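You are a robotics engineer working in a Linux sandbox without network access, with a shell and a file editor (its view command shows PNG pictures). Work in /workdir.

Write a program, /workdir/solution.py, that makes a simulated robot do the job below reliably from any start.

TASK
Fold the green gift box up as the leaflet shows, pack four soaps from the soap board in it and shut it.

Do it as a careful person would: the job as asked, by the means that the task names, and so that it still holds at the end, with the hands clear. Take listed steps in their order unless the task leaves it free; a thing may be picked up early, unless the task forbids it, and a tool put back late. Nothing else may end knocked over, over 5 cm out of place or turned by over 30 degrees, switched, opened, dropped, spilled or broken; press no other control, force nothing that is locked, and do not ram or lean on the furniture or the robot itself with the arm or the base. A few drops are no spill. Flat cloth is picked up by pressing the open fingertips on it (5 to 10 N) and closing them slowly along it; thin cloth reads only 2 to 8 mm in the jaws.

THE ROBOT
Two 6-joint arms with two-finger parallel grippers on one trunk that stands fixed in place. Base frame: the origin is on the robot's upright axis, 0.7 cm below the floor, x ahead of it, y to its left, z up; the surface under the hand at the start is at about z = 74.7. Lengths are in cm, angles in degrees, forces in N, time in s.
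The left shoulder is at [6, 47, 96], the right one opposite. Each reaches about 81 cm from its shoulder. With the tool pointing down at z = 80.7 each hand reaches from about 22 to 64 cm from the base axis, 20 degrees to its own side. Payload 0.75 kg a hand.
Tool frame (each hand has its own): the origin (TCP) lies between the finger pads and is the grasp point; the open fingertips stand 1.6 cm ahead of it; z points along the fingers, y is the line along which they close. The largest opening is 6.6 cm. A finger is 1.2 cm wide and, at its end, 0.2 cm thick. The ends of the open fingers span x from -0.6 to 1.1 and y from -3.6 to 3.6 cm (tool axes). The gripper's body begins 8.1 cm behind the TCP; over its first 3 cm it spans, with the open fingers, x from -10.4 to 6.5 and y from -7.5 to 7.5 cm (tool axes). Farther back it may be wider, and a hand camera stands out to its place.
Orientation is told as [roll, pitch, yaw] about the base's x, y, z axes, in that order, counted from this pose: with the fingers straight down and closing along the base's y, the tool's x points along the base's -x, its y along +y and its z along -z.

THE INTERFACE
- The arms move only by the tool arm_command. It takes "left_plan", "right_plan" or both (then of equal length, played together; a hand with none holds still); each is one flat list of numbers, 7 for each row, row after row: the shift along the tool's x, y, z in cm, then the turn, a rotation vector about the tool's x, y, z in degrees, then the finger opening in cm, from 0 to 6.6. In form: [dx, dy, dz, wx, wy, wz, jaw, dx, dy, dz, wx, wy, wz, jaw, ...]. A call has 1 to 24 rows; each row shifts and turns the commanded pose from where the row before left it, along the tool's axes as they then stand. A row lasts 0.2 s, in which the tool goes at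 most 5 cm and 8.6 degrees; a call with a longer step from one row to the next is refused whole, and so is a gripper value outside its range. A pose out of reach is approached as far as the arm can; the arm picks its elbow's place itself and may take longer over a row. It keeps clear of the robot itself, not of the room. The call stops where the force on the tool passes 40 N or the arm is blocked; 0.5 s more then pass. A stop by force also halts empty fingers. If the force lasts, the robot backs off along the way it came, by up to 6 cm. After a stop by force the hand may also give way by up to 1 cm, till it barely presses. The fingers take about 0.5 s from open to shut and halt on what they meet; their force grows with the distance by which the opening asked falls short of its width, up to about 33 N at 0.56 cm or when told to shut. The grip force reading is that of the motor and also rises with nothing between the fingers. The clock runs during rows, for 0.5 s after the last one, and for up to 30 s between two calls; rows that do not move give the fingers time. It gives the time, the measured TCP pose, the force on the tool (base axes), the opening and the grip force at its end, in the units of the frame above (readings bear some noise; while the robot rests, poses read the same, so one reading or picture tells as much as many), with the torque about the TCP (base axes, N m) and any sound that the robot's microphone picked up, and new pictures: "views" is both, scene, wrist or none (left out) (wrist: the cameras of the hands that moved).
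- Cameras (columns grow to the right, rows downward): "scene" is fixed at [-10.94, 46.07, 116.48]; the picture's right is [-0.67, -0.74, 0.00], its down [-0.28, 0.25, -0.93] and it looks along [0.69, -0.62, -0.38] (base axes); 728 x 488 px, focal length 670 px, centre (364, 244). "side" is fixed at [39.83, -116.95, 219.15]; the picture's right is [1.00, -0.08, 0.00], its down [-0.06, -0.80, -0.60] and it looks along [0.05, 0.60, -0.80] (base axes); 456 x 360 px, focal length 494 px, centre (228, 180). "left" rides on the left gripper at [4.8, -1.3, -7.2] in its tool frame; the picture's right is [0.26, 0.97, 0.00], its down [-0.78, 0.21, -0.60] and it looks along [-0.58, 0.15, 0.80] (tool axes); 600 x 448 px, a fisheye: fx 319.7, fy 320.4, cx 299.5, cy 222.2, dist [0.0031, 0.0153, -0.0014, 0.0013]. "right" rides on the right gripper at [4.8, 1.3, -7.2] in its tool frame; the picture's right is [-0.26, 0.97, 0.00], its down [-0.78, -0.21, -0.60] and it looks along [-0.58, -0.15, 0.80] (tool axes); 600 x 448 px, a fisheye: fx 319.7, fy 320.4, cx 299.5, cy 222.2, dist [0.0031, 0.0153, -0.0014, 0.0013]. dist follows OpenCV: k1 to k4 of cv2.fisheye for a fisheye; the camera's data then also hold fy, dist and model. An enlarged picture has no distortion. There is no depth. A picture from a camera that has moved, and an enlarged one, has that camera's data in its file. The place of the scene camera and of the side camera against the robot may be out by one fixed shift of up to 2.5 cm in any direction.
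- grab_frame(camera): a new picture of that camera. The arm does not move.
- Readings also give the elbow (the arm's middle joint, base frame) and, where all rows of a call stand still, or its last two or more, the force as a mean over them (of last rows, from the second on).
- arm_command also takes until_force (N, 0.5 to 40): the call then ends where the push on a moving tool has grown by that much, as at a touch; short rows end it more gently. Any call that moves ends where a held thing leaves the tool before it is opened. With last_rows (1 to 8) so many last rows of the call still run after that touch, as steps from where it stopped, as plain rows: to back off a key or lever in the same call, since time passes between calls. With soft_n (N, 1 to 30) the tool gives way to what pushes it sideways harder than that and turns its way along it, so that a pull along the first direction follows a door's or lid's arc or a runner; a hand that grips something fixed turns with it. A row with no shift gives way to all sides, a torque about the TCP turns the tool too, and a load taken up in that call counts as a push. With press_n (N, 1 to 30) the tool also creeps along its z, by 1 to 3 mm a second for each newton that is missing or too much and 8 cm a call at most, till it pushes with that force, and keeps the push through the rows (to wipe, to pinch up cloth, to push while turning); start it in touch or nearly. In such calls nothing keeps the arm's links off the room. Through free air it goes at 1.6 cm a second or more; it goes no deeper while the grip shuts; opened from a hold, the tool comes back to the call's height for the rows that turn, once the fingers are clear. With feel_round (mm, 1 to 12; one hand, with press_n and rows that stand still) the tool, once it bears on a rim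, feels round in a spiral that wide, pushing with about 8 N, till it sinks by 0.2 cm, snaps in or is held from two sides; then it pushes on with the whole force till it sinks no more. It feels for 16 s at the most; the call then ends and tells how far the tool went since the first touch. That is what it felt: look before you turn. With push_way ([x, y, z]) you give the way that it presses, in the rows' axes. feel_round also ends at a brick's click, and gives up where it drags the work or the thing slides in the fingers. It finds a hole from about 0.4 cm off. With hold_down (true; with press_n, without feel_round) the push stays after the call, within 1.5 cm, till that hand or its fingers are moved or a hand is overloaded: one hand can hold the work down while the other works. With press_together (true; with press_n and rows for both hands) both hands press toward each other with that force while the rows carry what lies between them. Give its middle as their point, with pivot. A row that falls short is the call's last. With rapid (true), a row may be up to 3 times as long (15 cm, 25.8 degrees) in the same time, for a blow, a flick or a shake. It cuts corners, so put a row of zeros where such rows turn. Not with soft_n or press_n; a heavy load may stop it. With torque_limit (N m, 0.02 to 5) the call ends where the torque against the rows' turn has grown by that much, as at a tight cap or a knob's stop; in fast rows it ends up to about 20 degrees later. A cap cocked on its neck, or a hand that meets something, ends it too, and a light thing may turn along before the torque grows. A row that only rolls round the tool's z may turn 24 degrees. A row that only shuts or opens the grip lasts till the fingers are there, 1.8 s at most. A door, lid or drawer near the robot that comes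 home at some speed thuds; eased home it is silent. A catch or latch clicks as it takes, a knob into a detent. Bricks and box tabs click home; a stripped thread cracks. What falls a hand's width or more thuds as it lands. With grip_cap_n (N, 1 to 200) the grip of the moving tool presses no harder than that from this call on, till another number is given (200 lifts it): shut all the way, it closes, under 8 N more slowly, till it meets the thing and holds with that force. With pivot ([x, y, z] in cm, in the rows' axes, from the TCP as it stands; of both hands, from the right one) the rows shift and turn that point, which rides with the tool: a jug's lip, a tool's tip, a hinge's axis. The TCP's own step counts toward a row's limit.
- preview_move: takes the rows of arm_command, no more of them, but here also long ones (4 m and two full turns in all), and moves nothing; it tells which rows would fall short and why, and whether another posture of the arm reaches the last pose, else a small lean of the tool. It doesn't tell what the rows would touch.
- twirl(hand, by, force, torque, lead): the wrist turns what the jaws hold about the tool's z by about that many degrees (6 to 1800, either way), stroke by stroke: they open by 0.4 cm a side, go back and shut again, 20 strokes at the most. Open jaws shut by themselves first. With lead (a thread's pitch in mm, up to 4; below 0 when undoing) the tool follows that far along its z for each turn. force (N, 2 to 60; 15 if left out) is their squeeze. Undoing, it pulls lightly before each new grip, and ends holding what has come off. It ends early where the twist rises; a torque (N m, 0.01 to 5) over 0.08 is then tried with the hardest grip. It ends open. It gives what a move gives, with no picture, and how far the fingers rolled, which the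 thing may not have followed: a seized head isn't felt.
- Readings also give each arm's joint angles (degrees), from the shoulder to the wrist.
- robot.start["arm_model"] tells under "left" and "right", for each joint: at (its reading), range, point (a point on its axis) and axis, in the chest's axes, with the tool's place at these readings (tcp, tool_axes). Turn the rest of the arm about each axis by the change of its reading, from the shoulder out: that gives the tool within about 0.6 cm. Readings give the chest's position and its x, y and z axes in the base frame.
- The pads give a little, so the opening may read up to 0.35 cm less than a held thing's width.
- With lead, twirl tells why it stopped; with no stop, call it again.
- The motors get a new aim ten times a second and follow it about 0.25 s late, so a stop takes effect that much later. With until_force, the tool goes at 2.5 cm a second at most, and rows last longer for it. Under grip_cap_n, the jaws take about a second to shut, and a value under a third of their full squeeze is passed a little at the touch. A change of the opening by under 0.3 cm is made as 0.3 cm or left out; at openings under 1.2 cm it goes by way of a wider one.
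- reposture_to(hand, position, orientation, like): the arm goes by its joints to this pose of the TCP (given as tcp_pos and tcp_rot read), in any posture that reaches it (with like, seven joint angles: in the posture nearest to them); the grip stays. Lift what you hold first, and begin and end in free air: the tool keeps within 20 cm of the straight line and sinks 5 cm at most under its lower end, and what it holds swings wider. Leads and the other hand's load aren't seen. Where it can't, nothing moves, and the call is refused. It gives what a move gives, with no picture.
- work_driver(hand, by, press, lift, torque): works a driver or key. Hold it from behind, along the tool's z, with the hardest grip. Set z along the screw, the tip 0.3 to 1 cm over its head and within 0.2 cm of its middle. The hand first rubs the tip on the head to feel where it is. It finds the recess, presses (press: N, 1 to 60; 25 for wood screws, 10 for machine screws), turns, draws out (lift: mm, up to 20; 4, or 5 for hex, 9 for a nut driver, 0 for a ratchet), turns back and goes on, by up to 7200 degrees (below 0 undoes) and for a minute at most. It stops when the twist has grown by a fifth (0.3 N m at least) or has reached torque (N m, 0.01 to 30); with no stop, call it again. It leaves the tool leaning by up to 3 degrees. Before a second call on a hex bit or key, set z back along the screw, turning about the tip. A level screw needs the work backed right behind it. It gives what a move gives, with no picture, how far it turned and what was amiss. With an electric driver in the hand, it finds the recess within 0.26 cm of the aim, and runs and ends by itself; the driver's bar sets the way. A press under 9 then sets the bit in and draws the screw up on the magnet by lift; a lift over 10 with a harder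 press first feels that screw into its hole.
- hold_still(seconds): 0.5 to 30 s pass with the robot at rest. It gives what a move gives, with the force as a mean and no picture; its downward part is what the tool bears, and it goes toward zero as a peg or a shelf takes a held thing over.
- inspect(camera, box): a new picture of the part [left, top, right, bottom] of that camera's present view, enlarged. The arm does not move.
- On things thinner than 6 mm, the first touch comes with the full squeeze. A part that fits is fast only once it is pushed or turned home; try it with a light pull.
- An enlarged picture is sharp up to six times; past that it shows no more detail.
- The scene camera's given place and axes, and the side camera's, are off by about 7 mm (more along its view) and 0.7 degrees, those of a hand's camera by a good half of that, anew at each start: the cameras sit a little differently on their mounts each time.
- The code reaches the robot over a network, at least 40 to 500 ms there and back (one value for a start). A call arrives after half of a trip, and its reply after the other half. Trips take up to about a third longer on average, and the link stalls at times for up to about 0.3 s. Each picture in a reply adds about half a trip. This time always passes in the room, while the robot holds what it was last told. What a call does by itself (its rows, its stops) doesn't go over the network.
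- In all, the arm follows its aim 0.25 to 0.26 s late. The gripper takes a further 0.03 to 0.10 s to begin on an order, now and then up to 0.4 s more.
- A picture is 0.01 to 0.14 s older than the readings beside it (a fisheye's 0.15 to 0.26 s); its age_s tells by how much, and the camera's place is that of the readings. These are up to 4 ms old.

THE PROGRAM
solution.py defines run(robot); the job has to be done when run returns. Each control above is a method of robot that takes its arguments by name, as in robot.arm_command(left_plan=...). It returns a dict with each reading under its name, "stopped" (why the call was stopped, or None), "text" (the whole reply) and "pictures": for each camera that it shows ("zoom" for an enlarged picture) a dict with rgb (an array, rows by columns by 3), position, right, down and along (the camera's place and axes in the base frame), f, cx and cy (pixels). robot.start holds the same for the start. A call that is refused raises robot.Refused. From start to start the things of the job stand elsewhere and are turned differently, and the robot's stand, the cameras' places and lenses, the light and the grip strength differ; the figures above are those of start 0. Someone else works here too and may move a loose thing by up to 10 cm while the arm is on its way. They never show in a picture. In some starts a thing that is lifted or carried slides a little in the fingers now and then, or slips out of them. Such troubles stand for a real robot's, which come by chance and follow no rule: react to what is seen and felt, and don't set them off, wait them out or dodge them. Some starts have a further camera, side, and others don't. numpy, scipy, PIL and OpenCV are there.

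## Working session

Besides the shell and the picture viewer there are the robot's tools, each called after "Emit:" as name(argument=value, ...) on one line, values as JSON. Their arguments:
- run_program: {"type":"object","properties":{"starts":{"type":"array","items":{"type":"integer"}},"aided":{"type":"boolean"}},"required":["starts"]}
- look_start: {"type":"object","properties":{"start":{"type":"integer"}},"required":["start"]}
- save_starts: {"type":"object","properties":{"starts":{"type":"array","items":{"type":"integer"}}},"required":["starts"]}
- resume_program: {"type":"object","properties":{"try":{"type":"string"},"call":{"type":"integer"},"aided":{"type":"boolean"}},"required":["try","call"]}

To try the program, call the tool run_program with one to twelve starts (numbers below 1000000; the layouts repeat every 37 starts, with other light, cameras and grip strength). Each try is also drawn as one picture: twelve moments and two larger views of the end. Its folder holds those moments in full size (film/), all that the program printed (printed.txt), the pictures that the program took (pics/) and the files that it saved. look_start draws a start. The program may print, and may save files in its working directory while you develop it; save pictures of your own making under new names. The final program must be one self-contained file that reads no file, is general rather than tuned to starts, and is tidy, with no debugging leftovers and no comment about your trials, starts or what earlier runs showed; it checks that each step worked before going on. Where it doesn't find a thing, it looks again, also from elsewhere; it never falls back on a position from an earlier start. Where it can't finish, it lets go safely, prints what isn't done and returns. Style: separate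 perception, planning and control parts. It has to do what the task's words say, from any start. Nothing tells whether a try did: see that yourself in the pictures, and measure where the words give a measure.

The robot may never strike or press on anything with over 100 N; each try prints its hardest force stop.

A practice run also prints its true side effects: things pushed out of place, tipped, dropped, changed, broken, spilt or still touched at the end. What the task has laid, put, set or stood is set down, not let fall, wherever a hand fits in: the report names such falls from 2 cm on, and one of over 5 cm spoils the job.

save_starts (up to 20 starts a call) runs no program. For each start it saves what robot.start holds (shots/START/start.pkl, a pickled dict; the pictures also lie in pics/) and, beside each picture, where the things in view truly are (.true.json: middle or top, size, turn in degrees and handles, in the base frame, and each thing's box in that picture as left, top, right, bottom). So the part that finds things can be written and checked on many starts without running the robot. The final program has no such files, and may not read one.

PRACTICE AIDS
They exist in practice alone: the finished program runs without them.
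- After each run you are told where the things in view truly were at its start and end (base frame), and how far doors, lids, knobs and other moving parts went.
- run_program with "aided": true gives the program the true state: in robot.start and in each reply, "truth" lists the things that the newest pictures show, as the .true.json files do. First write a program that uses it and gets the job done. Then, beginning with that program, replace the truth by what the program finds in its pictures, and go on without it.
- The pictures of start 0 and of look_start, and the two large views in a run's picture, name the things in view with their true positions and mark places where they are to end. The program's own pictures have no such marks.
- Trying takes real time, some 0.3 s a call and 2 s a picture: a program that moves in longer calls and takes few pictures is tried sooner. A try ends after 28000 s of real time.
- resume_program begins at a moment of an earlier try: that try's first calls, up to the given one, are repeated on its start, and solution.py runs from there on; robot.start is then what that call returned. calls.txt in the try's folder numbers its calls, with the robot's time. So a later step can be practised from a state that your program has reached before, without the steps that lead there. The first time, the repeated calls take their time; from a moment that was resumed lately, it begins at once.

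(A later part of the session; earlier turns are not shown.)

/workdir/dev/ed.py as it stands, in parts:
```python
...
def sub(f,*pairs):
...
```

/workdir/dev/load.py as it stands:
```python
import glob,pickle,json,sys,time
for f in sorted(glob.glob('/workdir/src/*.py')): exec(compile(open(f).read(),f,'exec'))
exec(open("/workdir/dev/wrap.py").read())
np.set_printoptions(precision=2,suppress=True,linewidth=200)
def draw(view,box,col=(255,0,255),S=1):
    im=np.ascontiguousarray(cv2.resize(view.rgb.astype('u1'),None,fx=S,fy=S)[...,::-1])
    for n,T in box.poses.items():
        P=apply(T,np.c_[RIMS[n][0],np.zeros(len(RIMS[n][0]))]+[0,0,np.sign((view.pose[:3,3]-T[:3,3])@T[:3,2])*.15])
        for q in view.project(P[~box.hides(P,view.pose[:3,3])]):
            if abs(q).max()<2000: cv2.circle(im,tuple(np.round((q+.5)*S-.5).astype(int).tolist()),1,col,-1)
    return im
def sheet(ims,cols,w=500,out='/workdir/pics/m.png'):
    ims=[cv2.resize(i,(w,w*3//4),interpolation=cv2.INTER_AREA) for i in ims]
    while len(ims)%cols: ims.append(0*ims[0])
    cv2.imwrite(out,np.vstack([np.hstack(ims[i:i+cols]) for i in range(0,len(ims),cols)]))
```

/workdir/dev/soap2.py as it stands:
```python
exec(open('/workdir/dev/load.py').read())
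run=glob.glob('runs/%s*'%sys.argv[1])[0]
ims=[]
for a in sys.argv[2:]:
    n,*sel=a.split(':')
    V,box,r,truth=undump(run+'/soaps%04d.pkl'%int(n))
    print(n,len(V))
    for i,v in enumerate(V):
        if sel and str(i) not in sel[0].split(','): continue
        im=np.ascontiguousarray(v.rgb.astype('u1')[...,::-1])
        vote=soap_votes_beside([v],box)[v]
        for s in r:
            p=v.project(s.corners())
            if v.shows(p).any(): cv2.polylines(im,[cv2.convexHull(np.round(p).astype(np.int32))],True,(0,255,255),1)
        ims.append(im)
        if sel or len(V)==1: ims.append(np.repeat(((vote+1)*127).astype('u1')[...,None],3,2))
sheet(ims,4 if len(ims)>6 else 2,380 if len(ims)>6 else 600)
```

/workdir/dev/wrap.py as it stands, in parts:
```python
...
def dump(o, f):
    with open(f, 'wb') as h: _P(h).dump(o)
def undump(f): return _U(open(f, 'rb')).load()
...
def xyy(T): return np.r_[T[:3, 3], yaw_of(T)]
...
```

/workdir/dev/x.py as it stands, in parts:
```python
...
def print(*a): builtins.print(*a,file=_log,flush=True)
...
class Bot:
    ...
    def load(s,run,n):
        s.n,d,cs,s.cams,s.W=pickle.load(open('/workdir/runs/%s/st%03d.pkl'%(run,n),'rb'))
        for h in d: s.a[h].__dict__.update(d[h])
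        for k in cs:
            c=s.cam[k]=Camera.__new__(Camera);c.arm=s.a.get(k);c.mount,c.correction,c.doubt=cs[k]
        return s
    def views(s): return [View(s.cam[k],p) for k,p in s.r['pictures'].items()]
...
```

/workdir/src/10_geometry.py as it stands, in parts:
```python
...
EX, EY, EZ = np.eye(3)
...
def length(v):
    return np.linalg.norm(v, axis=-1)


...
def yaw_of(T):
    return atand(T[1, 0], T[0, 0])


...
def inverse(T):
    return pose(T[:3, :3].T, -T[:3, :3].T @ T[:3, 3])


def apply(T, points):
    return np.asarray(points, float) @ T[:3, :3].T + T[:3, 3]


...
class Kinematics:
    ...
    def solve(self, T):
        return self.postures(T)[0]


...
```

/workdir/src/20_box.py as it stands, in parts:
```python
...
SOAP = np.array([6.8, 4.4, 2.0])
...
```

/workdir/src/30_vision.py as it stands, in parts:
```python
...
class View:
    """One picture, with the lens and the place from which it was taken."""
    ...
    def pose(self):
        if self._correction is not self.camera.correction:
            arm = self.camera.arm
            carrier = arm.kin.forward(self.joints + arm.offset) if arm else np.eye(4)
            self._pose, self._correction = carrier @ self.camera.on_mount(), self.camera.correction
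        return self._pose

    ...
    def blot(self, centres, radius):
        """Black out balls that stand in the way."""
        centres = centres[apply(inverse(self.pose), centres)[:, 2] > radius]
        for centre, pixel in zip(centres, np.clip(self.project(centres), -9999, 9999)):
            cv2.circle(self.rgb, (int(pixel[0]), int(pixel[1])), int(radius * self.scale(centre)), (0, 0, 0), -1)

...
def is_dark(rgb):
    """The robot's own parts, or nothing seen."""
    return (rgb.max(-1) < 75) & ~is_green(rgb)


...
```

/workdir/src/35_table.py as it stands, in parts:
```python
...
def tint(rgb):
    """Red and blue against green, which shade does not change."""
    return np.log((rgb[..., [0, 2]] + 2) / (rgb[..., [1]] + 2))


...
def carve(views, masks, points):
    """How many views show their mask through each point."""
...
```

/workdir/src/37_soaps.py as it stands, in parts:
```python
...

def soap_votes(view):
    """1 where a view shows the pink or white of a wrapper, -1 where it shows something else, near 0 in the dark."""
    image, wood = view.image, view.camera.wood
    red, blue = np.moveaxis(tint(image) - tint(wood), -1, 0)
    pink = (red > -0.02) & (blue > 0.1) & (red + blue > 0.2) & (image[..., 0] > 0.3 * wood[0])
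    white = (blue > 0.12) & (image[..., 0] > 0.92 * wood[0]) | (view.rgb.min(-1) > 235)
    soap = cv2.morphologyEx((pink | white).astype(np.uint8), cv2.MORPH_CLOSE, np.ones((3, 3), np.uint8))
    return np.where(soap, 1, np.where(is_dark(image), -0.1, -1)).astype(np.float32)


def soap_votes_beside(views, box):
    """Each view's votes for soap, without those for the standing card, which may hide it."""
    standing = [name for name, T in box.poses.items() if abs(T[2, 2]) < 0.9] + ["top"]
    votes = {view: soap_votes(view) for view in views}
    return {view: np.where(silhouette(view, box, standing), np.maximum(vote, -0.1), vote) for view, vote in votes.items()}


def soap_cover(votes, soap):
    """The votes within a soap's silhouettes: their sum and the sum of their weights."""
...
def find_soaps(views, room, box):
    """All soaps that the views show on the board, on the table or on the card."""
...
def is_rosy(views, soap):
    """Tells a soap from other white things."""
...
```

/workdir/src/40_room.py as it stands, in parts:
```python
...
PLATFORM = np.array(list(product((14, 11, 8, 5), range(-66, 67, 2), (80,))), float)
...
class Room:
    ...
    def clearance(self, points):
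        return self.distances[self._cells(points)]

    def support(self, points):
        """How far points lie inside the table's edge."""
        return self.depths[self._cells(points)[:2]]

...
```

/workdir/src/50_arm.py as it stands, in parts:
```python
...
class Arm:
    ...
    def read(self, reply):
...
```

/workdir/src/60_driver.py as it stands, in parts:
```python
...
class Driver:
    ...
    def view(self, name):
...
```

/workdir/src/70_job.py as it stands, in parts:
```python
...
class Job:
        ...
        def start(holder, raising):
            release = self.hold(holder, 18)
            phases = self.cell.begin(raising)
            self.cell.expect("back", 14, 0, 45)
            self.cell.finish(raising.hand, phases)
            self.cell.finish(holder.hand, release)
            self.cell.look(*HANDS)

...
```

View /workdir/pics/m.png

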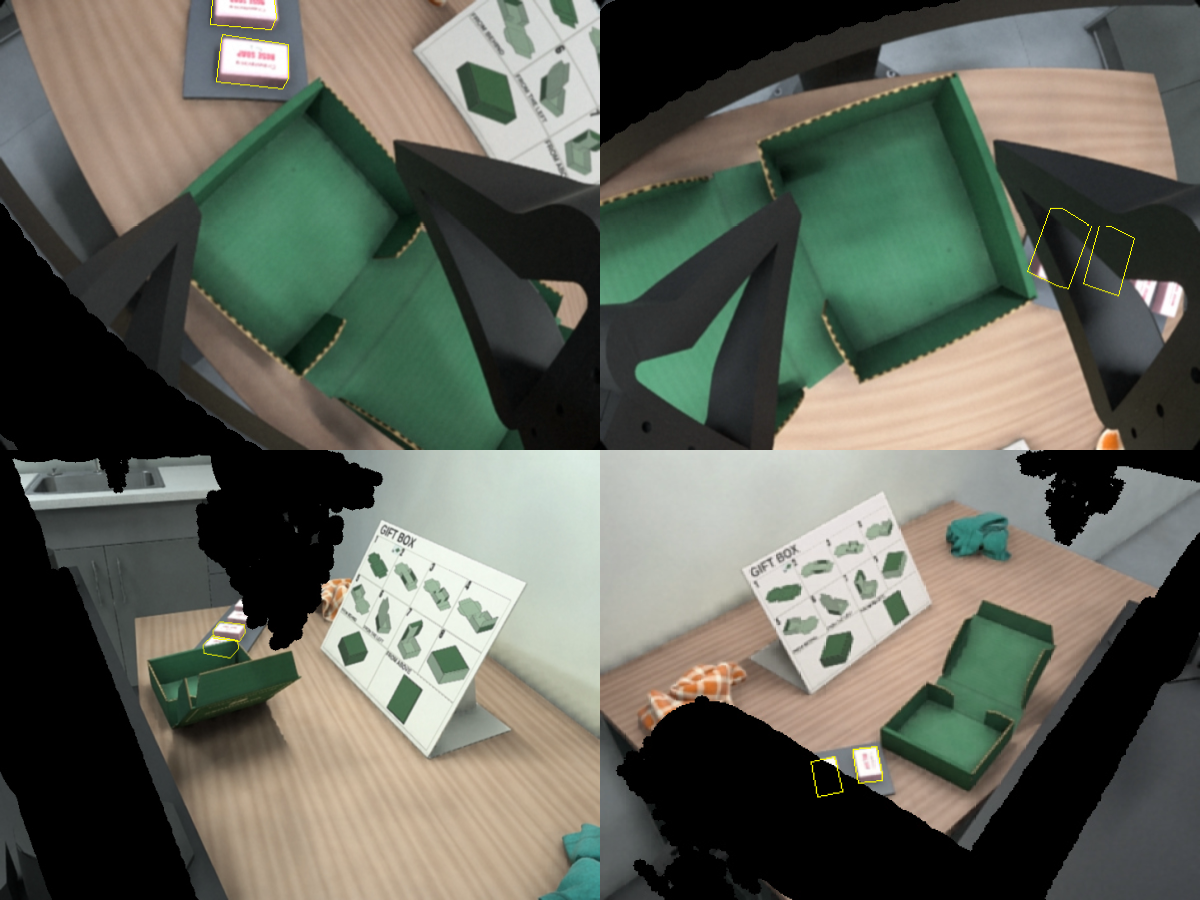

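```bash
cd /workdir && python3 dev/soap2.py 073 849 914 983 782; ls runs/073_start12/pics | wc -l;  ls runs/073_start12/pics | head -4
```

```text
849 1
914 1
983 1
782 1
748
1001_left.json
1001_left.png
1003_left.json
1003_left.png
```

View /workdir/pics/m.png

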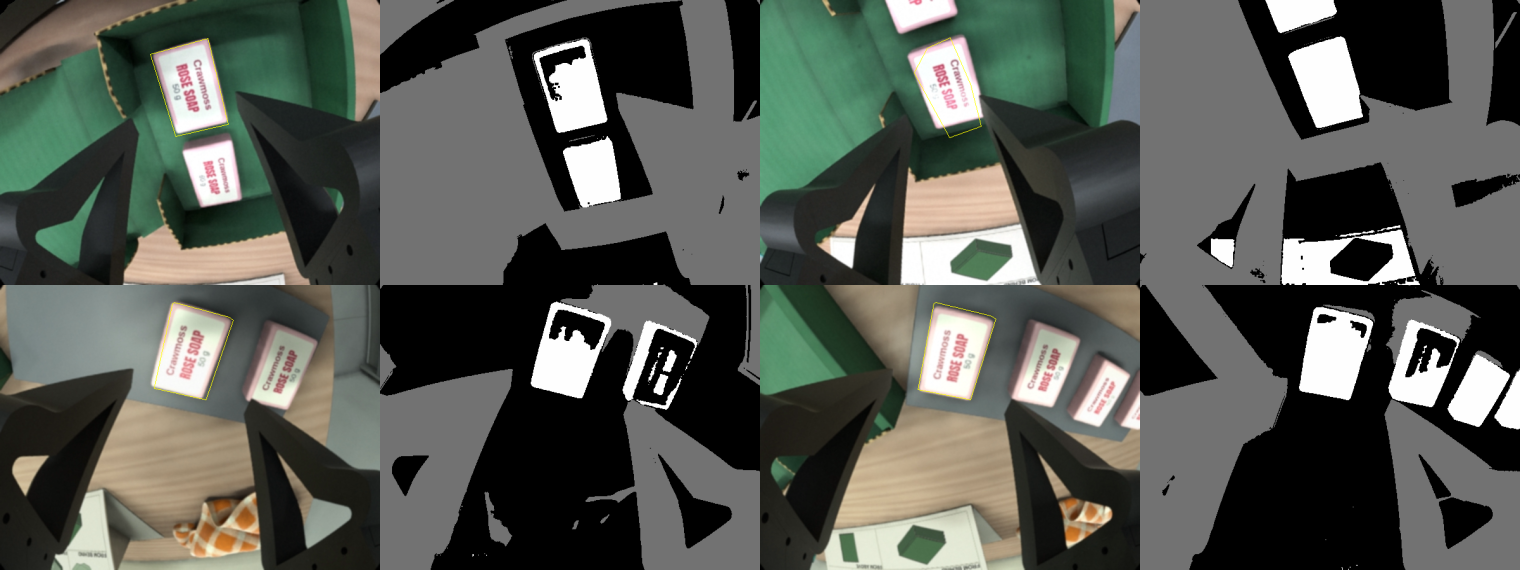

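```bash
cd /workdir && cat dev/wrap.py | head -70; cat runs/073_start12/pics/1001_left.json; sed -n '1,3p;300,312p' runs/073_start12/calls.txt | cut -c1-100; cat dev/ed.py
```

```text
# ---------------------------------------------------------------- dev wrapper
import pickle, builtins, types, time, traceback, io
np.set_printoptions(precision=2, suppress=True, linewidth=200)
_log = None
def log(*a):
    global _log
    _log = _log or open('log.txt', 'w')
    builtins.print(*a, file=_log, flush=True)
class _P(pickle.Pickler):
    def persistent_id(s, o):
        if isinstance(o, Spy): return 'robot'
        if isinstance(o, (type, types.FunctionType)) and globals().get(o.__name__) is o: return o.__name__
class _U(pickle.Unpickler):
    def persistent_load(s, k): return globals().get('SPY') if k == 'robot' else globals()[k]
def dump(o, f):
    with open(f, 'wb') as h: _P(h).dump(o)
def undump(f): return _U(open(f, 'rb')).load()
View.__getstate__ = lambda s: {**s.__dict__, 'rgb': cv2.imencode('.jpg', np.clip(s.rgb + .5, 0, 255).astype('u1'), [1, 98, cv2.IMWRITE_JPEG_SAMPLING_FACTOR, cv2.IMWRITE_JPEG_SAMPLING_FACTOR_444])[1]}
View.__setstate__ = lambda s, d: s.__dict__.update(d, rgb=(d['rgb'] if d['rgb'].ndim == 3 else cv2.imdecode(d['rgb'], 1)).astype(np.float32))
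NAMES = {('side', -1): 'right side', ('side', 1): 'left side', ('wing', -1): 'right lid wing', ('wing', 1): 'left lid wing', 'flap': 'lid flap', 'inner': 'inner wall', 'top': 'wall top', 'front': 'front wall', 'back': 'back wall', 'lid': 'lid'}
for s_ in (-1, 1):
    for t_ in (-1, 1): NAMES['ear', s_, t_] = ('left' if s_ > 0 else 'right') + (' front' if t_ > 0 else ' back') + ' ear'
def short(c): return c[:2] if isinstance(c, str) else c[0][0] + ''.join('+' if x > 0 else '-' for x in c[1:])
def true_frame(truth):
    th = {t['name'][15:]: t for t in truth if t['name'].startswith('green')}
    M = {'back wall': (0, -8.16), 'right side': (-9.65, 0), 'left side': (9.65, 0), 'front wall': (0, 8.15)}
    if '' not in th or not any(k in th for k in M): return None
    A = np.array([M[k] for k in M if k in th] + [(0, 0)]); Bq = np.array([th[k]['pivot'][:2] for k in M if k in th] + [th['']['centre'][:2]])
    a = A - A.mean(0); b = Bq - Bq.mean(0); an = atand((a[:, 0] * b[:, 1] - a[:, 1] * b[:, 0]).sum(), (a * b).sum())
    return flat_pose(*(Bq.mean(0) - turn(EZ * an)[:2, :2] @ A.mean(0)), an, (np.mean(th['']['foot_top_z']) + th['']['centre'][2]) / 2)
def xyy(T): return np.r_[T[:3, 3], yaw_of(T)]
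class Spy:
    def __init__(s, robot):
        s.robot, s.start, s.Refused, s.n, s.folds, s.frame, s.tilt, s.soaps = robot, robot.start, robot.Refused, 0, {}, None, 0, []
        s.note(robot.start)
        if 'arm_model' not in s.start: s.start = {**pickle.load(open('/workdir/shots/0/start.pkl', 'rb')), **s.start}
    def note(s, r):
        s.r = r
        if r.get('truth'):
            d = {t['name'][15:]: t['now'] for t in r['truth'] if 'now' in t}
            s.folds.update({k: d[v] for k, v in NAMES.items() if v in d})
            f = true_frame(r['truth']); s.frame = s.frame if f is None else f
            s.tilt = ([t['tilt'] for t in r['truth'] if t['name'] == 'green gift box'] + [s.tilt])[0]
            s.soaps = [t for t in r['truth'] if t['name'] == 'soap'] or s.soaps
    def __getattr__(s, name):
        def call(**kw):
            r = getattr(s.robot, name)(**kw); s.n += 1; s.note(r)
            odd = [l for l in r['text'].split('\n') if l and not l.startswith(('left_', 'right_', 'chest', 'clock', 'truth', 'stops so far', 'taken')) and 'joints allow' not in l and 'picture' not in l]
            if odd: log(s.n, '  !!', [l[:160] for l in odd])
            return r
        return call
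{"position": [28.81, 12.2, 112.45], "right": [0.0769, 0.9967, 0.0284], "down": [0.7806, -0.0779, 0.6202], "along": [0.6203, -0.0256, -0.7839], "f": 319.7, "cx": 299.5, "cy": 222.2, "fy": 320.4, "dist": [0.0031, 0.0153, -0.0014, 0.0013], "model": "fisheye", "age_s": 0.202}1 2.6 s arm_command
2 5.3 s arm_command
3 7.1 s arm_command
300 563.4 s grab_frame
301 563.7 s grab_frame
302 565.6 s arm_command
303 569.0 s arm_command
304 571.6 s arm_command
305 572.7 s arm_command
306 574.2 s arm_command
307 574.3 s grab_frame
308 574.6 s grab_frame
309 574.9 s grab_frame
310 579.9 s arm_command
311 585.4 s arm_command
312 585.6 s grab_frame
import glob
def sub(f,*pairs):
    f=(glob.glob('/workdir/src/%s*'%f) or ['/workdir/'+f])[0];s=open(f).read()
    for a,b in zip(pairs[::2],pairs[1::2]):
        if isinstance(a,tuple):
            i=s.index(a[0]);j=s.index(a[1],i+1) if a[1] else len(s);s=s[:i]+b+s[j:]
        else:
            assert s.count(a)==1,(f,a,s.count(a));s=s.replace(a,b)
    open(f,'w').write(s)
```

```bash
cd /workdir && cat src/40_room.py src/47_planner.py
```

```text
# ======================================================================================
# Planning: room for the hands
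# ======================================================================================

WIDE, TIP = 6.6, 1.6
TRUNK_X, TRUNK_Z = 18.3, 84.3
FINGER = Solid([*product((-0.4, 0.85), (0, 0.2), (TIP,)), *product((-1.4, 1.4), (1.8,), (-1.5,)),
                *product((-2.8, 2.8), (0.7, 2.7), (-4.8,)), *product((-2, 2), (0.7, 2.7), (-7.4,))])
HOUSING = [Solid([*product((-1.7, 1.7), (-7.6, 7.6), (-7.3,)), *product((-3, 3), (-7.6, 7.6), (-9.7,))]),
           Solid(product((3.8, 6.5), (-2.6, 2.6), (-6.9, -9.7))),
           Solid(product((-4, 2.5), (-3.8, 3.8), (-9.7, -22))),
           Solid((x, y, z) for y in (-2.1, 2.1) for x, z in ((-10.4, -9.5), (-11.6, -11.8), (-7.3, -13.7), (-4, -11)))]
PLATFORM = np.array(list(product((14, 11, 8, 5), range(-66, 67, 2), (80,))), float)
HOUSING_POINTS = np.vstack([solid.corners for solid in HOUSING])


def hand_points(jaws):
    """The corners of the gripper at these openings, in the tool's frame; the fingers come first."""
    one = FINGER.corners + np.asarray(jaws)[..., None, None] * EY / 2
    housing = np.broadcast_to(HOUSING_POINTS, (*np.shape(jaws), *HOUSING_POINTS.shape))
    return np.concatenate([one, one * [1, -1, 1], housing], -2)


def hand_distance(T, jaw, points, fingers=True):
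    """How near the gripper comes to any of the points."""
    local = apply(inverse(T), points)
    local = local[length(local - [0, 0, -9]) < 19]
    near = [solid.distance(local).min(initial=5) for solid in HOUSING]
    if fingers:
        local[:, 1] = np.abs(local[:, 1]) - jaw / 2
        near.append(FINGER.distance(local).min(initial=5))
    return min(near)


def hand_skin(way):
    """Points all over the gripper at a waypoint."""
    pieces = [solid.corners for solid in HOUSING] + [(FINGER.corners + EY * way.jaw / 2) * [1, s, 1] for s in (-1, 1)]
    points = np.vstack([(c[:, None] * share + c * (1 - share)).reshape(-1, 3) for c in pieces for share in (0.25, 0.5)])
    return apply(way.pose, np.unique(np.round(points), axis=0))


def thickened(points, radius):
    return (points[:, None] + radius * np.vstack([np.eye(3), -np.eye(3)])).reshape(-1, 3)


Way = namedtuple("Way", "pose jaw wrench", defaults=[np.zeros(6)])
Phase = namedtuple("Phase", "ways step grip touching pause", defaults=[2.5, None, True, 0])


def touch(R, point, finger=0, jaw=0.0, force=(0, 0, 0), squeeze=0.0):
    """The waypoint that puts a fingertip (0: the middle between the two) on a point."""
    lever = R @ [0.25, finger * jaw / 2, TIP]
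    return Way(pose(R, point - lever), max(0.0, jaw - squeeze), np.r_[force, np.cross(lever, force)])


def moved(T, way):
    return Way(T @ way.pose, way.jaw, (way.wrench.reshape(2, 3) @ T[:3, :3].T).ravel())


def placed_phases(T, phases):
    return [phase._replace(ways=[moved(T, way) for way in phase.ways]) for phase in phases]


def between(a, b, t):
    return Way(blend(a.pose, b.pose, t), a.jaw + (b.jaw - a.jaw) * t, a.wrench + (b.wrench - a.wrench) * t)


def raised(way, height):
    return Way(shift(z=height) @ way.pose, way.jaw)


def withdrawn(way, distance):
    return Way(way.pose @ shift(z=-distance), way.jaw)


def upright(closing):
    """The tool pointing down, with its fingers closing along a level direction."""
    return np.c_[np.cross(closing, -EZ), closing, -EZ]


def leaning(towards, angle):
    """The turn that tips the wrist towards a level direction."""
    return turn(np.cross(EZ, unit(towards)) * angle)


def depth_within(mask):
    return np.where(mask, ndimage.distance_transform_edt(mask) - 0.5, 0.5 - ndimage.distance_transform_edt(~mask))


class Room:
    """The table, and how far each point is from the things on it and from the robot's trunk."""

    def __init__(self, table, top, heights):
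        self.table, self.corner = table, MAP_CORNER + EZ * table
        x, y, z = np.indices(MAP_SHAPE) + self.corner[:, None, None, None]
        trunk = (x < TRUNK_X) & (z > table + 2.5) & (z < TRUNK_Z) | (np.hypot(x - 6, np.abs(y) - 47) < 11)
        self.distances = depth_within(~trunk & (z - table > heights[..., None] - 0.5))
        self.depths = depth_within(top)

    def _cells(self, points):
        return tuple(np.moveaxis(np.clip(points - self.corner + 0.5, 0, np.subtract(MAP_SHAPE, 1)).astype(int), -1, 0))

    def clearance(self, points):
        return self.distances[self._cells(points)]

    def support(self, points):
        """How far points lie inside the table's edge."""
        return self.depths[self._cells(points)[:2]]

    def spare(self, kin, poses, jaw, fingers=True, push=0.0):
        """The room that an arm has at each pose, in cm; below 0 it cannot be there.

        A push is made by aiming deeper, and that aim has to be clear of the trunk as well.
        """
        q, reach = kin.postures(poses)
        joints = np.minimum(q - kin.limits[:, 0], kin.limits[:, 1] - q).min(-1)
        room = np.min([reach - 0.8, (joints - 6) / 4, (q[:, 4] - 12) / 4], 0)
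        reached = room > -1
        points = apply_each(poses[reached], hand_points(jaw))
        housing, tips = points[:, -len(HOUSING_POINTS):], points[:, [0, len(FINGER.corners)]]
        footing = np.where(tips[..., 2] < self.table + 0.7, self.support(tips) - 1, 9)
        trunk = np.maximum(housing[..., 0] - TRUNK_X - 0.05 * push, housing[..., 2] - TRUNK_Z - 0.3 * push)
        room[reached] = np.minimum(room[reached], trunk.min(-1) if push else 9)
        room[reached] = np.min([room[reached], footing.min(-1), 4 * (housing[..., 2].min(-1) - self.table - 0.5),
                                self.clearance(points if fingers else housing).min(-1) - 0.3], 0)
        return room


# ======================================================================================
# Planning: which strokes, where the box has to lie for them, and the ways in between
# ======================================================================================

AMPLE = 1.8
FLIPS = [1, -1]
COSTS = {"lean": 1 / 90, "ease": 1 / 50, "along": 1 / 40}
FLOOR_CORNERS = np.array(list(product((-7, 7), (-6, 6), (0,))))


class Part:
    """One hand's share of a step: a stroke, with the values that its options may take."""

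    def __init__(self, hand, stroke, box, later=(), fingers=True, **options):
        options = {key: value if isinstance(value, list) else [value] for key, value in options.items()}
        box = box.placed(np.eye(4))
        card = np.vstack([box.folded(folds).surface(1.2) for folds in ({}, *later)]) if later is not None else None
        self.hand, self.stroke, self.fingers = hand, stroke, fingers
        self.choices = [dict(zip(options, values)) for values in product(*options.values())]
        self.keys, self.holds, self.limits, self.merits = [], [], [], []
        for choice in self.choices:
            phases = stroke(box, **choice)
            keys = self._thinned([way for phase in phases for way in phase.ways])
            self.keys.append(keys)
            self.holds.append(phases[1 if len(phases) < 4 else 2].ways[-1])
            self.limits.append(9.0 if card is None else 3 * min(hand_distance(*key[:2], card, False) for key in keys))
            self.merits.append(max(0.3, 1 - sum(abs(choice[key]) * COSTS[key] for key in choice if key in COSTS)))

    @staticmethod
    def _thinned(ways):
        keys = []
        for way in ways:
            if all(np.dot(separation(way.pose, key.pose), [1, 0.2]) > 2.5 for key in keys):
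                keys.append(way)
        return keys + [min(ways, key=lambda way: way.pose[2, 3] + way.wrench[2] / 100)]

    def beside(self, holder):
        """The room between each hold of the other hand and each choice of this one."""
        skins = [hand_skin(hold) for hold in holder.holds]
        return np.array([[min(hand_distance(*key[:2], skin) for key in keys) - 1.0 for keys in self.keys]
                         for skin in skins])

    def rate(self, room, kin, frames):
        """How well each choice would go with the box at each frame; at 0 or below it would not."""
        values = np.tile(self.limits, (len(frames), 1))
        for value, keys in zip(values.T, self.keys):
            for key in keys:
                alive = value > 0
                spare = room.spare(kin, frames[alive] @ key.pose, key.jaw, self.fingers, max(0, -key.wrench[2]))
                value[alive] = np.minimum(value[alive], spare)
            alive = np.flatnonzero(value > 0)
            rolls = kin.postures(frames[alive, None] @ np.array([key.pose for key in keys[:-1]]))[0][..., 5]
            value[alive[np.abs(np.diff(rolls)).max(-1, initial=0) > 150]] = -1
        return np.minimum(values, np.minimum(1.2 + 0.2 * values, AMPLE)) * self.merits


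class Plan:
    """Parts that follow one another; each hand keeps its last hold while the other one moves."""

    def __init__(self, *parts, supported=True):
        self.parts, self.supported, self.links = parts, supported, {}
        for i, part in enumerate(parts):
            holders = [k for k in range(i) if parts[k].hand != part.hand]
            if holders:
                self.links[i] = holders[-1], part.beside(parts[holders[-1]])

    def rate(self, room, kins, frames, throughout=False):
        """How well the plan would go at each frame, and the best choice for each part there."""
        values = [part.rate(room, kins[part.hand], frames) for part in self.parts]
        if throughout:
            values = [value.min(0, keepdims=True) for value in values]
        for i, (holder, gaps) in reversed(self.links.items()):
            follow = np.array([np.minimum(values[i], gap).max(1) for gap in gaps]).T
            values[holder] = np.minimum(values[holder], follow + 0.01 * values[holder] * (follow > 0))
        picks = []
        for i, value in enumerate(values):
            holder, gaps = self.links.get(i, (None, None))
            picks.append((value if gaps is None else np.minimum(value, gaps[picks[holder]])).argmax(1))
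        total = np.min([value.max(1) for i, value in enumerate(values) if i not in self.links], 0)
        if self.supported:
            total = np.minimum(total, room.support(apply_each(frames, FLOOR_CORNERS)).min(1))
        return total, np.array(picks).T


Move = namedtuple("Move", "hand stroke choice")
Carry = namedtuple("Carry", "hand place choice")


def either_way(*frames):
    return [frame @ flat_pose(0, 0, yaw) for frame in frames for yaw in (0, 180)]


class Planner:
    def __init__(self, room, kins):
        self.room, self.kins = room, kins
        self.random = np.random.default_rng(0)

    def choose(self, plans, frames):
        """The value and the moves of the plan that goes best with the box at a frame, or at all of several."""
        frames = np.reshape(frames, (-1, 4, 4))
        rated = [(*plan.rate(self.room, self.kins, frames, throughout=True), plan) for plan in plans]
        value, picks, plan = max(rated, key=lambda entry: entry[0].min())
        return value.min(), [Move(part.hand, part.stroke, part.choices[k]) for part, k in zip(plan.parts, picks[0])]

    def slide_room(self, box, frames):
        """The room that the box has at each of these frames."""
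        outline = np.unique(np.round(box.placed(np.eye(4)).outlines(3) * 2), axis=0) / 2
        clearance = np.min([self.room.clearance(apply_each(frames, few)).min(-1) for few in np.array_split(outline, 8)], 0)
        return np.minimum(clearance, self.room.support(apply_each(frames, np.array([[0, -3, 0]])))[..., 0] - 4)

    def station(self, plans, box):
        """The best place for the box to be slid to, unturned if that will do: its value and the way there."""
        straight = self._station(plans, box, np.zeros(1))
        if straight[0] > 1.05:
            return straight
        turned = self._station(plans, box, np.arange(-100, 101, 5.0))
        return turned if turned[0] > straight[0] + 0.3 else straight

    def _station(self, plans, box, turns):
        ranges = np.arange(-24, 25, 1.5), np.arange(-36, 37, 2.0), turns
        frames = np.tile(np.eye(4), (*map(len, ranges), 1, 1))
        frames[..., :3, :3] = [turn(EZ * yaw) @ box.frame[:3, :3] for yaw in turns]
        frames[..., :3, 3] = box.frame[:3, 3] + np.stack(np.meshgrid(*ranges[:2], [0], indexing="ij"), -1)
        here = tuple(len(r) // 2 for r in ranges)
        room = self.slide_room(box, frames)
        toll = np.where(room >= min(0.4, room[here]), 1 + 3 * np.clip(2 - room, 0, 3), np.inf)
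        effort = np.full(toll.shape, np.inf)
        effort[here] = 0
        lengths = length(np.moveaxis(np.indices((3, 3, 3)) - 1, 0, -1))
        for _ in range(45):
            effort = np.minimum(effort, ndimage.grey_erosion(effort, structure=1 - lengths, mode="nearest") + toll)
        cells = np.argwhere(np.isfinite(effort) & (room > 0) | (effort == 0))
        cells = cells[np.argsort(effort[tuple(cells.T)], kind="stable")]
        best = 0, 0, here
        for few in np.array_split(cells, len(cells) // 1500 + 1):
            few = tuple(few.T)
            discount = 1 / (1 + effort[few] / 40)
            if AMPLE * discount[0] < best[0]:
                break
            values = np.max([plan.rate(self.room, self.kins, frames[few])[0] for plan in plans], 0)
            k = (values * discount).argmax()
            best = max(best, (values[k] * discount[k], values[k], tuple(axis[k] for axis in few)))
        path = [best[2]]
        while path[-1] != here:
            around = np.clip(np.argwhere(lengths > 0) - 1 + path[-1], 0, np.subtract(toll.shape, 1))
            costs = effort[tuple(around.T)] + lengths[lengths > 0] + 99 * (around == path[-1]).all(1)
            path.append(tuple(around[costs.argmin()]))
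        return best[1], [frames[cell] for cell in path[::-1]]

    def leg(self, box, path, drags):
        """The longest straight start of a path along which one of the drags can take the box: its moves and frames."""
        least, drags = self.slide_room(box, np.array(path)).min(), list(drags)
        for end in path[:0:-1]:
            frames = np.array([blend(path[0], end, t) for t in np.linspace(0, 1, 9)])
            if end is not path[1] and self.slide_room(box, frames).min() < min(least, 1):
                continue
            for plan, most_turn in drags:
                if separation(path[0], end)[1] < most_turn:
                    value, moves = self.choose([plan], frames)
                    if value > 0.3:
                        return moves, frames
        return None, None

    def grasps(self, hand, soap, frames, things):
        """How well each grasp would go on a soap lying at each of the frames, and the grasps."""
        part = Part(hand, grasp, soap, None, False, flip=FLIPS, lean=[0, -12, 12, -24, 24, -36, 36, -48, 48])
        values = part.rate(self.room, self.kins[hand], np.array(frames))
        for i, k in np.argwhere(values > 0):
            near = hand_distance(frames[i] @ part.holds[k].pose, soap.size[1], things)
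            values[i, k] *= np.interp(near, [-0.7, 0, 1.5], [0, 0.7, 1])
        return values, part.choices

    def relay_spots(self, box, soaps, vacated):
        """Frames at which a soap can be put down: on the bare table, or where another one has lain."""
        spots = np.array(list(product(range(24, 60, 2), range(-36, 26, 2), [self.room.table])))
        taken = np.vstack([box.surface(1.5), *[soap.corners() for soap in soaps]])
        free = np.minimum(self.room.clearance(spots), length(spots[:, None, :2] - taken[:, :2]).min(1) - 1)
        spots = spots[np.minimum(free, self.room.support(spots)) > 5]
        return [flat_pose(*spot[:2], yaw, spot[2]) for spot in spots for yaw in range(0, 360, 30)] + either_way(*vacated)

    def carries(self, soap, slot, box, others, vacated):
        """The carries that take a soap to its slot: one by the right hand, if need be after one by the left."""
        things = np.vstack([box.surface(1.2), *[other.corners() for other in others]])
        places, spots = either_way(box.frame @ slot), [soap.frame] + self.relay_spots(box, others, vacated)
        setting, choices = self.grasps("right", soap, places, things)
        right = np.minimum(self.grasps("right", soap, spots, things)[0][:, None], setting).reshape(len(spots), -1)
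        left = self.grasps("left", soap, spots, things)[0]
        left = np.minimum(left, left[0])
        values = np.minimum(left.max(1), right.max(1)) + 0.1 * (left.max(1) * right.max(1)).clip(0)
        values[0] = 2 * right[0].max()
        k = values.argmax()
        if values[k] <= 0:
            return []
        place, choice = divmod(right[k].argmax(), len(choices))
        return [Carry("left", spots[k], choices[left[k].argmax()])] * int(k > 0) + [Carry("right", places[place], choices[choice])]

    def route(self, hand, start, goal, things):
        """Waypoints through free air from one waypoint to another, clear of the room and of these points."""
        kin, jaw = self.kins[hand], max(start.jaw, goal.jaw)

        def room_at(poses):
            near = min(hand_distance(T, opening, things) for T in poses for opening in {start.jaw, goal.jaw})
            return min(near - 0.5, self.room.spare(kin, np.array(poses), jaw).min() + 1)

        def above(T, height):
            q = kin.solve(shift(z=max(0, self.room.table + height - T[2, 3])) @ T)
            return np.maximum(q, [-360, -360, min(kin.crook + 22, kin.solve(T)[2]), -360, -360, -360])

        wanted, routes = min(2.5, room_at([start.pose, goal.pose]) - 0.3), []
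        for height in (0, 12, 17, 23, 30, 36):
            a, b = above(start.pose, height), above(goal.pose, height)
            shares = np.linspace(0, 1, int(max(np.abs(b - a).max() / 7, separation(start.pose, goal.pose)[0] / 3)) + 2)
            poses = [kin.forward(above(kin.forward(a + (b - a) * t), height)) for t in shares]
            climbs = [blend(A, B, t) for A, B in ((start.pose, poses[0]), (goal.pose, poses[-1])) for t in (0.3, 0.6)]
            ways = [Way(T, start.jaw + (goal.jaw - start.jaw) * t) for T, t in zip(poses, shares)]
            routes.append((room_at(poses + climbs), ways + [goal]))
            if routes[-1][0] >= wanted:
                break
        return max(routes, key=lambda entry: entry[0])[1]

    def vantages(self, hand, mount, targets, distances, height, count, steepness=0.5):
        """Poses, as unlike as may be, from which a hand's camera looks at one of the targets."""
        kin, poses, draw = self.kins[hand], [], self.random.uniform
        for _ in range(1500):
            R = leaning([*self.random.normal(size=2), 0], draw(0, 55)) @ turn(EZ * draw(-180, 180)) @ DOWN
            sight = R @ mount[:3, 2]
            place = self.random.choice(targets) - sight * draw(*distances) - R @ mount[:3, 3]
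            if sight[2] < -steepness and place[2] > self.room.table + height:
                poses.append(pose(R, place))
        poses = np.reshape(poses, (-1, 4, 4))
        q = kin.postures(poses)[0]
        good = (self.room.spare(kin, poses, WIDE) > 3) & (np.abs(q[:, 3]) < 60) & (np.abs(q[:, 5]) < 130)
        poses, q = poses[good], q[good] * [2, 2, 1, 1, 1, 0.5]
        picks = [0] if len(q) else []
        while 0 < len(picks) < min(count, len(q)):
            picks.append(length(q[:, None] - q[picks]).min(1).argmax())
        return [poses[k] for k in sorted(picks, key=lambda k: q[k, 5])]
```

```bash
cd /workdir && python3 - <<'E'
import sys; sys.path.insert(0,'dev')
from ed import sub
sub('37',('def soap_votes(view)','def soap_votes_beside'),'''def soap_votes(view):
    """1 where a view shows the pink or white of a wrapper, -1 where it shows something else, near 0 in the dark.

    A label in the shade is as grey as the board; it is told by the pink round it.
    """
    image, wood = view.image, view.camera.wood
    red, blue = np.moveaxis(tint(image) - tint(wood), -1, 0)
    pink = (red > -0.02) & (blue > 0.1) & (red + blue > 0.2) & (image[..., 0] > 0.3 * wood[0])
    framed = np.zeros(pink.shape, np.uint8)
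    for outline in cv2.findContours(pink.astype(np.uint8), cv2.RETR_EXTERNAL, cv2.CHAIN_APPROX_SIMPLE)[0]:
        cv2.fillConvexPoly(framed, cv2.convexHull(outline), 1)
    white = (blue > np.where(framed, 0.06, 0.12)) & (image[..., 0] > np.where(framed, 0.5, 0.92) * wood[0]) | (view.rgb.min(-1) > 235)
    soap = cv2.morphologyEx((pink | white).astype(np.uint8), cv2.MORPH_CLOSE, np.ones((3, 3), np.uint8))
    return np.where(soap, 1, np.where(is_dark(image), -0.1, -1)).astype(np.float32)


''')
E
cat > dev/mkviews.py <<'E'
# rebuild the views of look_for_soaps calls of an old run
exec(open('/workdir/dev/load.py').read())
run=glob.glob('runs/073*')[0]
for n in (780,912,981,1044,1246):
    V,box,r,truth=undump(run+'/soaps%04d.pkl'%n)
    JOB=undump(run+'/st%04d.pkl'%n)[0];cams=JOB.cell.driver.cameras
    out=[]
    for k in range(n-46,n-2):
        for f in glob.glob(run+'/pics/%03d_*.json'%k):
            name=f.split('_')[-1][:-5];p=json.load(open(f));p['rgb']=cv2.imread(f[:-4]+'png')[...,::-1]
            c=cams[name]
            if not c.arm: continue
            T=pose(Rotation.from_matrix(np.array([p[a] for a in ('right','down','along')]).T).as_matrix(),p['position'])@inverse(c.mount)
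            c.arm.joints=c.arm.kin.solve(T);v=View(c,p);v.blot(PLATFORM,2.5);out.append(v)
    out=out[-14:]
    for v,nm in zip(V[-2:],JOB.cell.fixed): v.camera=cams[nm];out.append(v)
    T=[[56.6,25,76.6,139],[52,19,76.6,134]]+([[46.2,13.8,76.6,138],[41.7,7.7,76.6,135]] if n==780 else [[37.1,-9.7 if n==912 else -8.3,76.1,-1],[28.8,-9.6,76.1,-1]])
    dump((out,box,undump('runs/065_start12/cell.pkl')[0].room,[dict(centre=apply(JOB.W,t[:3]),yaw=t[3]) for t in T]),'old/sv073_%d.pkl'%n);print(n,len(out))
for f in sorted(glob.glob('runs/06[345]*/cell.pkl')):
    c,F,truth=undump(f);W=c.box.frame@inverse(F)
    dump((c.views[:10+len(c.fixed)],c.box,c.room,[dict(centre=apply(W,t['centre']),yaw=t['yaw']) for t in truth if t['name']=='soap']),'old/sv%s.pkl'%f.split('/')[1])
E
timeout 500 python3 dev/mkviews.py
cat > dev/soap1.py <<'E'
exec(open('/workdir/dev/load.py').read())
for f in sorted(glob.glob('old/sv%s*.pkl'%(sys.argv[1:]+[''])[0])):
    vs,box,room,S=undump(f)
    t0=time.time();r=find_soaps(vs,room,box);o=[]
    for s in r:
        t=min(S,key=lambda t:length(t['centre']-s.frame[:3,3]));e=s.frame[:3,3]+EZ-t['centre']
        o.append(f"{(e*10).round().astype(int)}{(yaw_of(s.frame)-t['yaw']+90)%180-90:.0f}"+('' if s.size[2]==2 else ' h%.0f'%s.size[2]))
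    print(f[6:-4],len(r),'/',len(S),*o,'%.1fs'%(time.time()-t0))
E
timeout 500 python3 dev/soap1.py | sed 's/  */ /g; s/\[ /[/g'
```

```text
780 9
912 11
981 14
1044 16
1246 15
063_start25 4 / 4 [1 -1 0]-0 [0 -1 0]-2 [1 1 -1]-2 [0 -1 0]-2 2.6s
064_start0 4 / 4 [0 0 0]-0 [1 0 0]2 [1 1 0]2 [0 0 0]3 2.5s
064_start12 3 / 4 [1 -1 0]1 [-1 2 0]6 [1 0 0]3 1.4s
064_start15 4 / 4 [-2 -2 0]0 [-2 -1 0]1 [-2 -1 0]1 [-3 -1 0]-0 2.5s
064_start17 2 / 4 [1 2 0]1 [1 0 0]-3 1.4s
064_start26 4 / 4 [1 0 0]-2 [1 0 0]-1 [2 2 0]-2 [1 0 0]-3 2.7s
064_start28 4 / 4 [1 0 0]-1 [1 0 0]3 [-1 1 0]2 [1 0 0]2 2.6s
064_start32 4 / 4 [0 0 0]-0 [0 0 0]-1 [1 1 0]-0 [1 1 0]1 2.6s
064_start33 4 / 4 [-2 1 0]-2 [-1 0 0]-1 [-1 1 0]-1 [-1 2 0]1 2.5s
064_start4 4 / 4 [1 0 0]1 [2 -1 0]-0 [0 2 0]2 [0 0 0]-1 2.5s
065_start12 3 / 4 [0 -1 0]-2 [-1 0 0]1 [-1 2 0]8 1.4s
073_1044 1 / 4 [0 1 0]0 1.9s
073_1246 3 / 4 [-2 1 0]0 [-4 -2 -3]4 [-3 -1 -3]1 1.8s
073_780 0 / 4 1.3s
073_912 4 / 4 [3 3 0]-0 [6 -7 -3]-14 h7 [1 0 0]1 [-1 -4 -3]6 1.7s
073_981 2 / 4 [0 3 0]8 [-3 -2 -3]1 1.7s
```

```bash
cd /workdir && ls runs/073_start12/pics | grep png | sort -n | awk -F_ '$1>730 && $1<790' | tr '\n' ' ' | sed 's/.png//g'; cat > dev/soap3.py <<'E'
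exec(open('/workdir/dev/load.py').read())
rows=[]
for a in sys.argv[1:]:
    views,box,room,S=undump('old/sv%s.pkl'%a)
    votes = soap_votes_beside(views, box)
    grid = np.moveaxis(np.indices((110, 150, 1)), 0, -1)[:, :, 0] / 2 + [18, -25, room.table + 1.7]
    w = carve(views, [vote > 0 for vote in votes.values()], grid)
    o = carve(views, [vote < -0.5 for vote in votes.values()], grid)
    a=np.stack([o*40,w*40,w*40],-1);b=np.stack([(room.support(grid) > 0)*120,(room.clearance(grid + 11 * EZ) > 1)*100,((w >= 1) & (w >= 3 * o))*255],-1)
    rows.append(cv2.resize(np.hstack([a,b]).clip(0,255).astype('u1'),None,fx=2.5,fy=2.5,interpolation=0))
cv2.imwrite('pics/m.png',np.vstack(rows))
E
python3 dev/soap3.py 064_start17 064_start12 073_1044
```

```text
732_scene 733_side 734_right 741_scene 742_side 743_right 746_scene 747_side 748_left 752_scene 753_side 754_right 763_scene 764_side 765_left 766_right 770_scene 771_side 772_left 776_scene 777_side 778_right 785_scene 786_side 787_left 788_right 
```

View /workdir/pics/m.png

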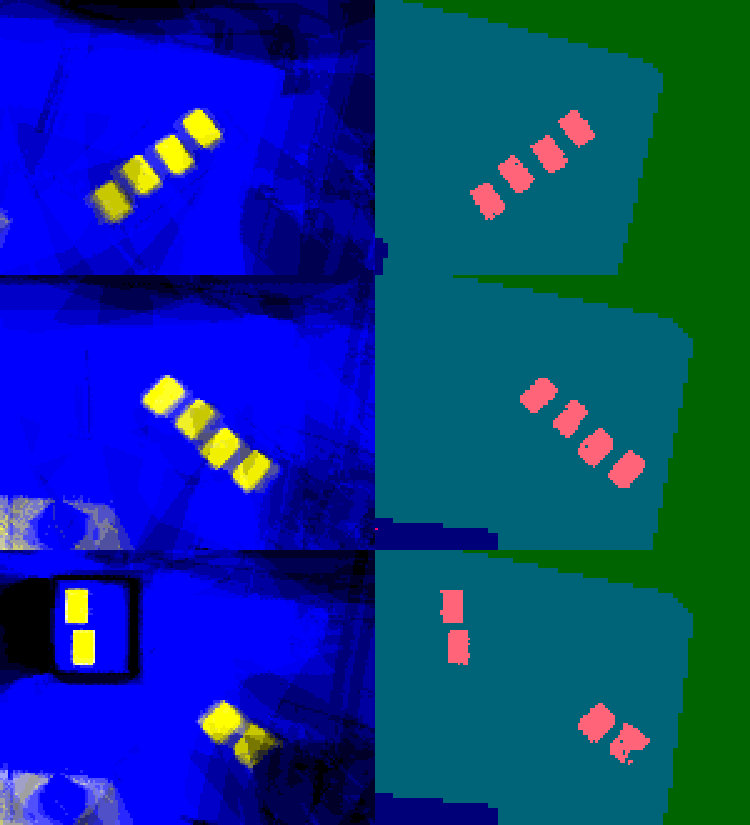

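```bash
cd /workdir && python3 - <<'E'
import sys; sys.path.insert(0,'dev')
from ed import sub
sub('dev/mkviews.py',"for n in (780,912,981,1044,1246):","""L=sorted((int(f.split('/')[-1].split('_')[0]),f.split('_')[-1][0:2]) for f in glob.glob(run+'/pics/*.png'))
seq=''.join({'le':'l','ri':'r','sc':'s','si':'d'}[x] for _,x in L);at=[L[m.start()][0] for m in re.finditer('lllllrrrrrsdllrr',seq)];print(at)
for n,k0 in zip((780,912,981,1044,1111,1179,1246),at):""",'range(n-46,n-2)','range(k0,k0+16)',"for f in sorted(glob.glob('runs/06[345]*/cell.pkl')):","for f in []:")
E
timeout 500 python3 dev/mkviews.py | tr '\n' ' '; cat > dev/soap4.py <<'E'
exec(open('/workdir/dev/load.py').read())
_f=fit_soap
def fit_soap(v,s):
    r=_f(v,s);print(xyy(r[0].frame).round(1) if s.size is SOAP else '','%.2f %.0f'%(r[1],soap_cover(v,r[0])[0]),is_rosy(list(v),r[0]),end='\n' if s.size[2]>6 else ' |');return r
for a in sys.argv[1:]:
    views,box,room,S=undump('old/sv%s.pkl'%a);print(a,room.table);find_soaps(views,room,box)
E
python3 dev/soap4.py 064_start17 064_start12 073_780 073_1044
```

```text
[793, 926, 995, 1058, 1123, 1192, 1259, 1324, 1391] 780 10 912 10 981 10 1044 10 1111 10 1179 10 1246 10 064_start17 74.10416739335092
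[57.6 -2.5 74.9 33. ] 0.77 97 True | 0.66 59 True | 0.57 25 True
[52.7  2.8 74.9 37. ] 0.80 138 True | 0.73 102 True | 0.66 70 True
[48.6  9.7 74.9 36.2] 0.81 164 True | 0.78 136 True | 0.73 112 True
[43.4 15.1 74.9 37.2] 0.83 178 True | 0.79 143 True | 0.72 111 True
064_start12 74.8551771049247
[ 41.9   7.5  75.7 136. ] 0.85 240 True | 0.81 185 True | 0.80 179 True
[ 56.6  25.1  75.7 145. ] 0.81 135 True | 0.78 111 True | 0.72 81 True
[ 46.5  14.   75.7 143. ] 0.79 141 True | 0.77 121 True | 0.71 93 False
[ 52.2  18.7  75.7 137. ] 0.83 171 True | 0.83 159 True | 0.79 136 False
073_780 74.90251359091043
[ 41.9   7.5  75.7 133. ] 0.87 203 False | 0.81 154 True | 0.80 163 True
[ 46.2  14.   75.7 139. ] 0.86 208 True | 0.82 172 True | 0.76 133 False
[ 52.   19.   75.7 137.8] 0.85 174 True | 0.82 151 True | 0.76 122 True
[ 56.7  25.2  75.7 147.4] 0.79 106 True | 0.75 86 True | 0.69 61 True
073_1044 74.90251359091043
[ 28.7 -10.1  74.9   1.2] 0.68 67 False | 0.74 87 False | 0.68 55 False
[ 52.2  18.8  75.7 136. ] 0.86 176 True | 0.83 155 True | 0.77 126 False
[ 56.8  25.3  75.7 143.6] 0.79 107 True | 0.76 88 True | 0.71 66 True
[37.5 -8.7 74.9  1.8] 0.66 75 False | 0.70 91 False | 0.63 51 False
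```

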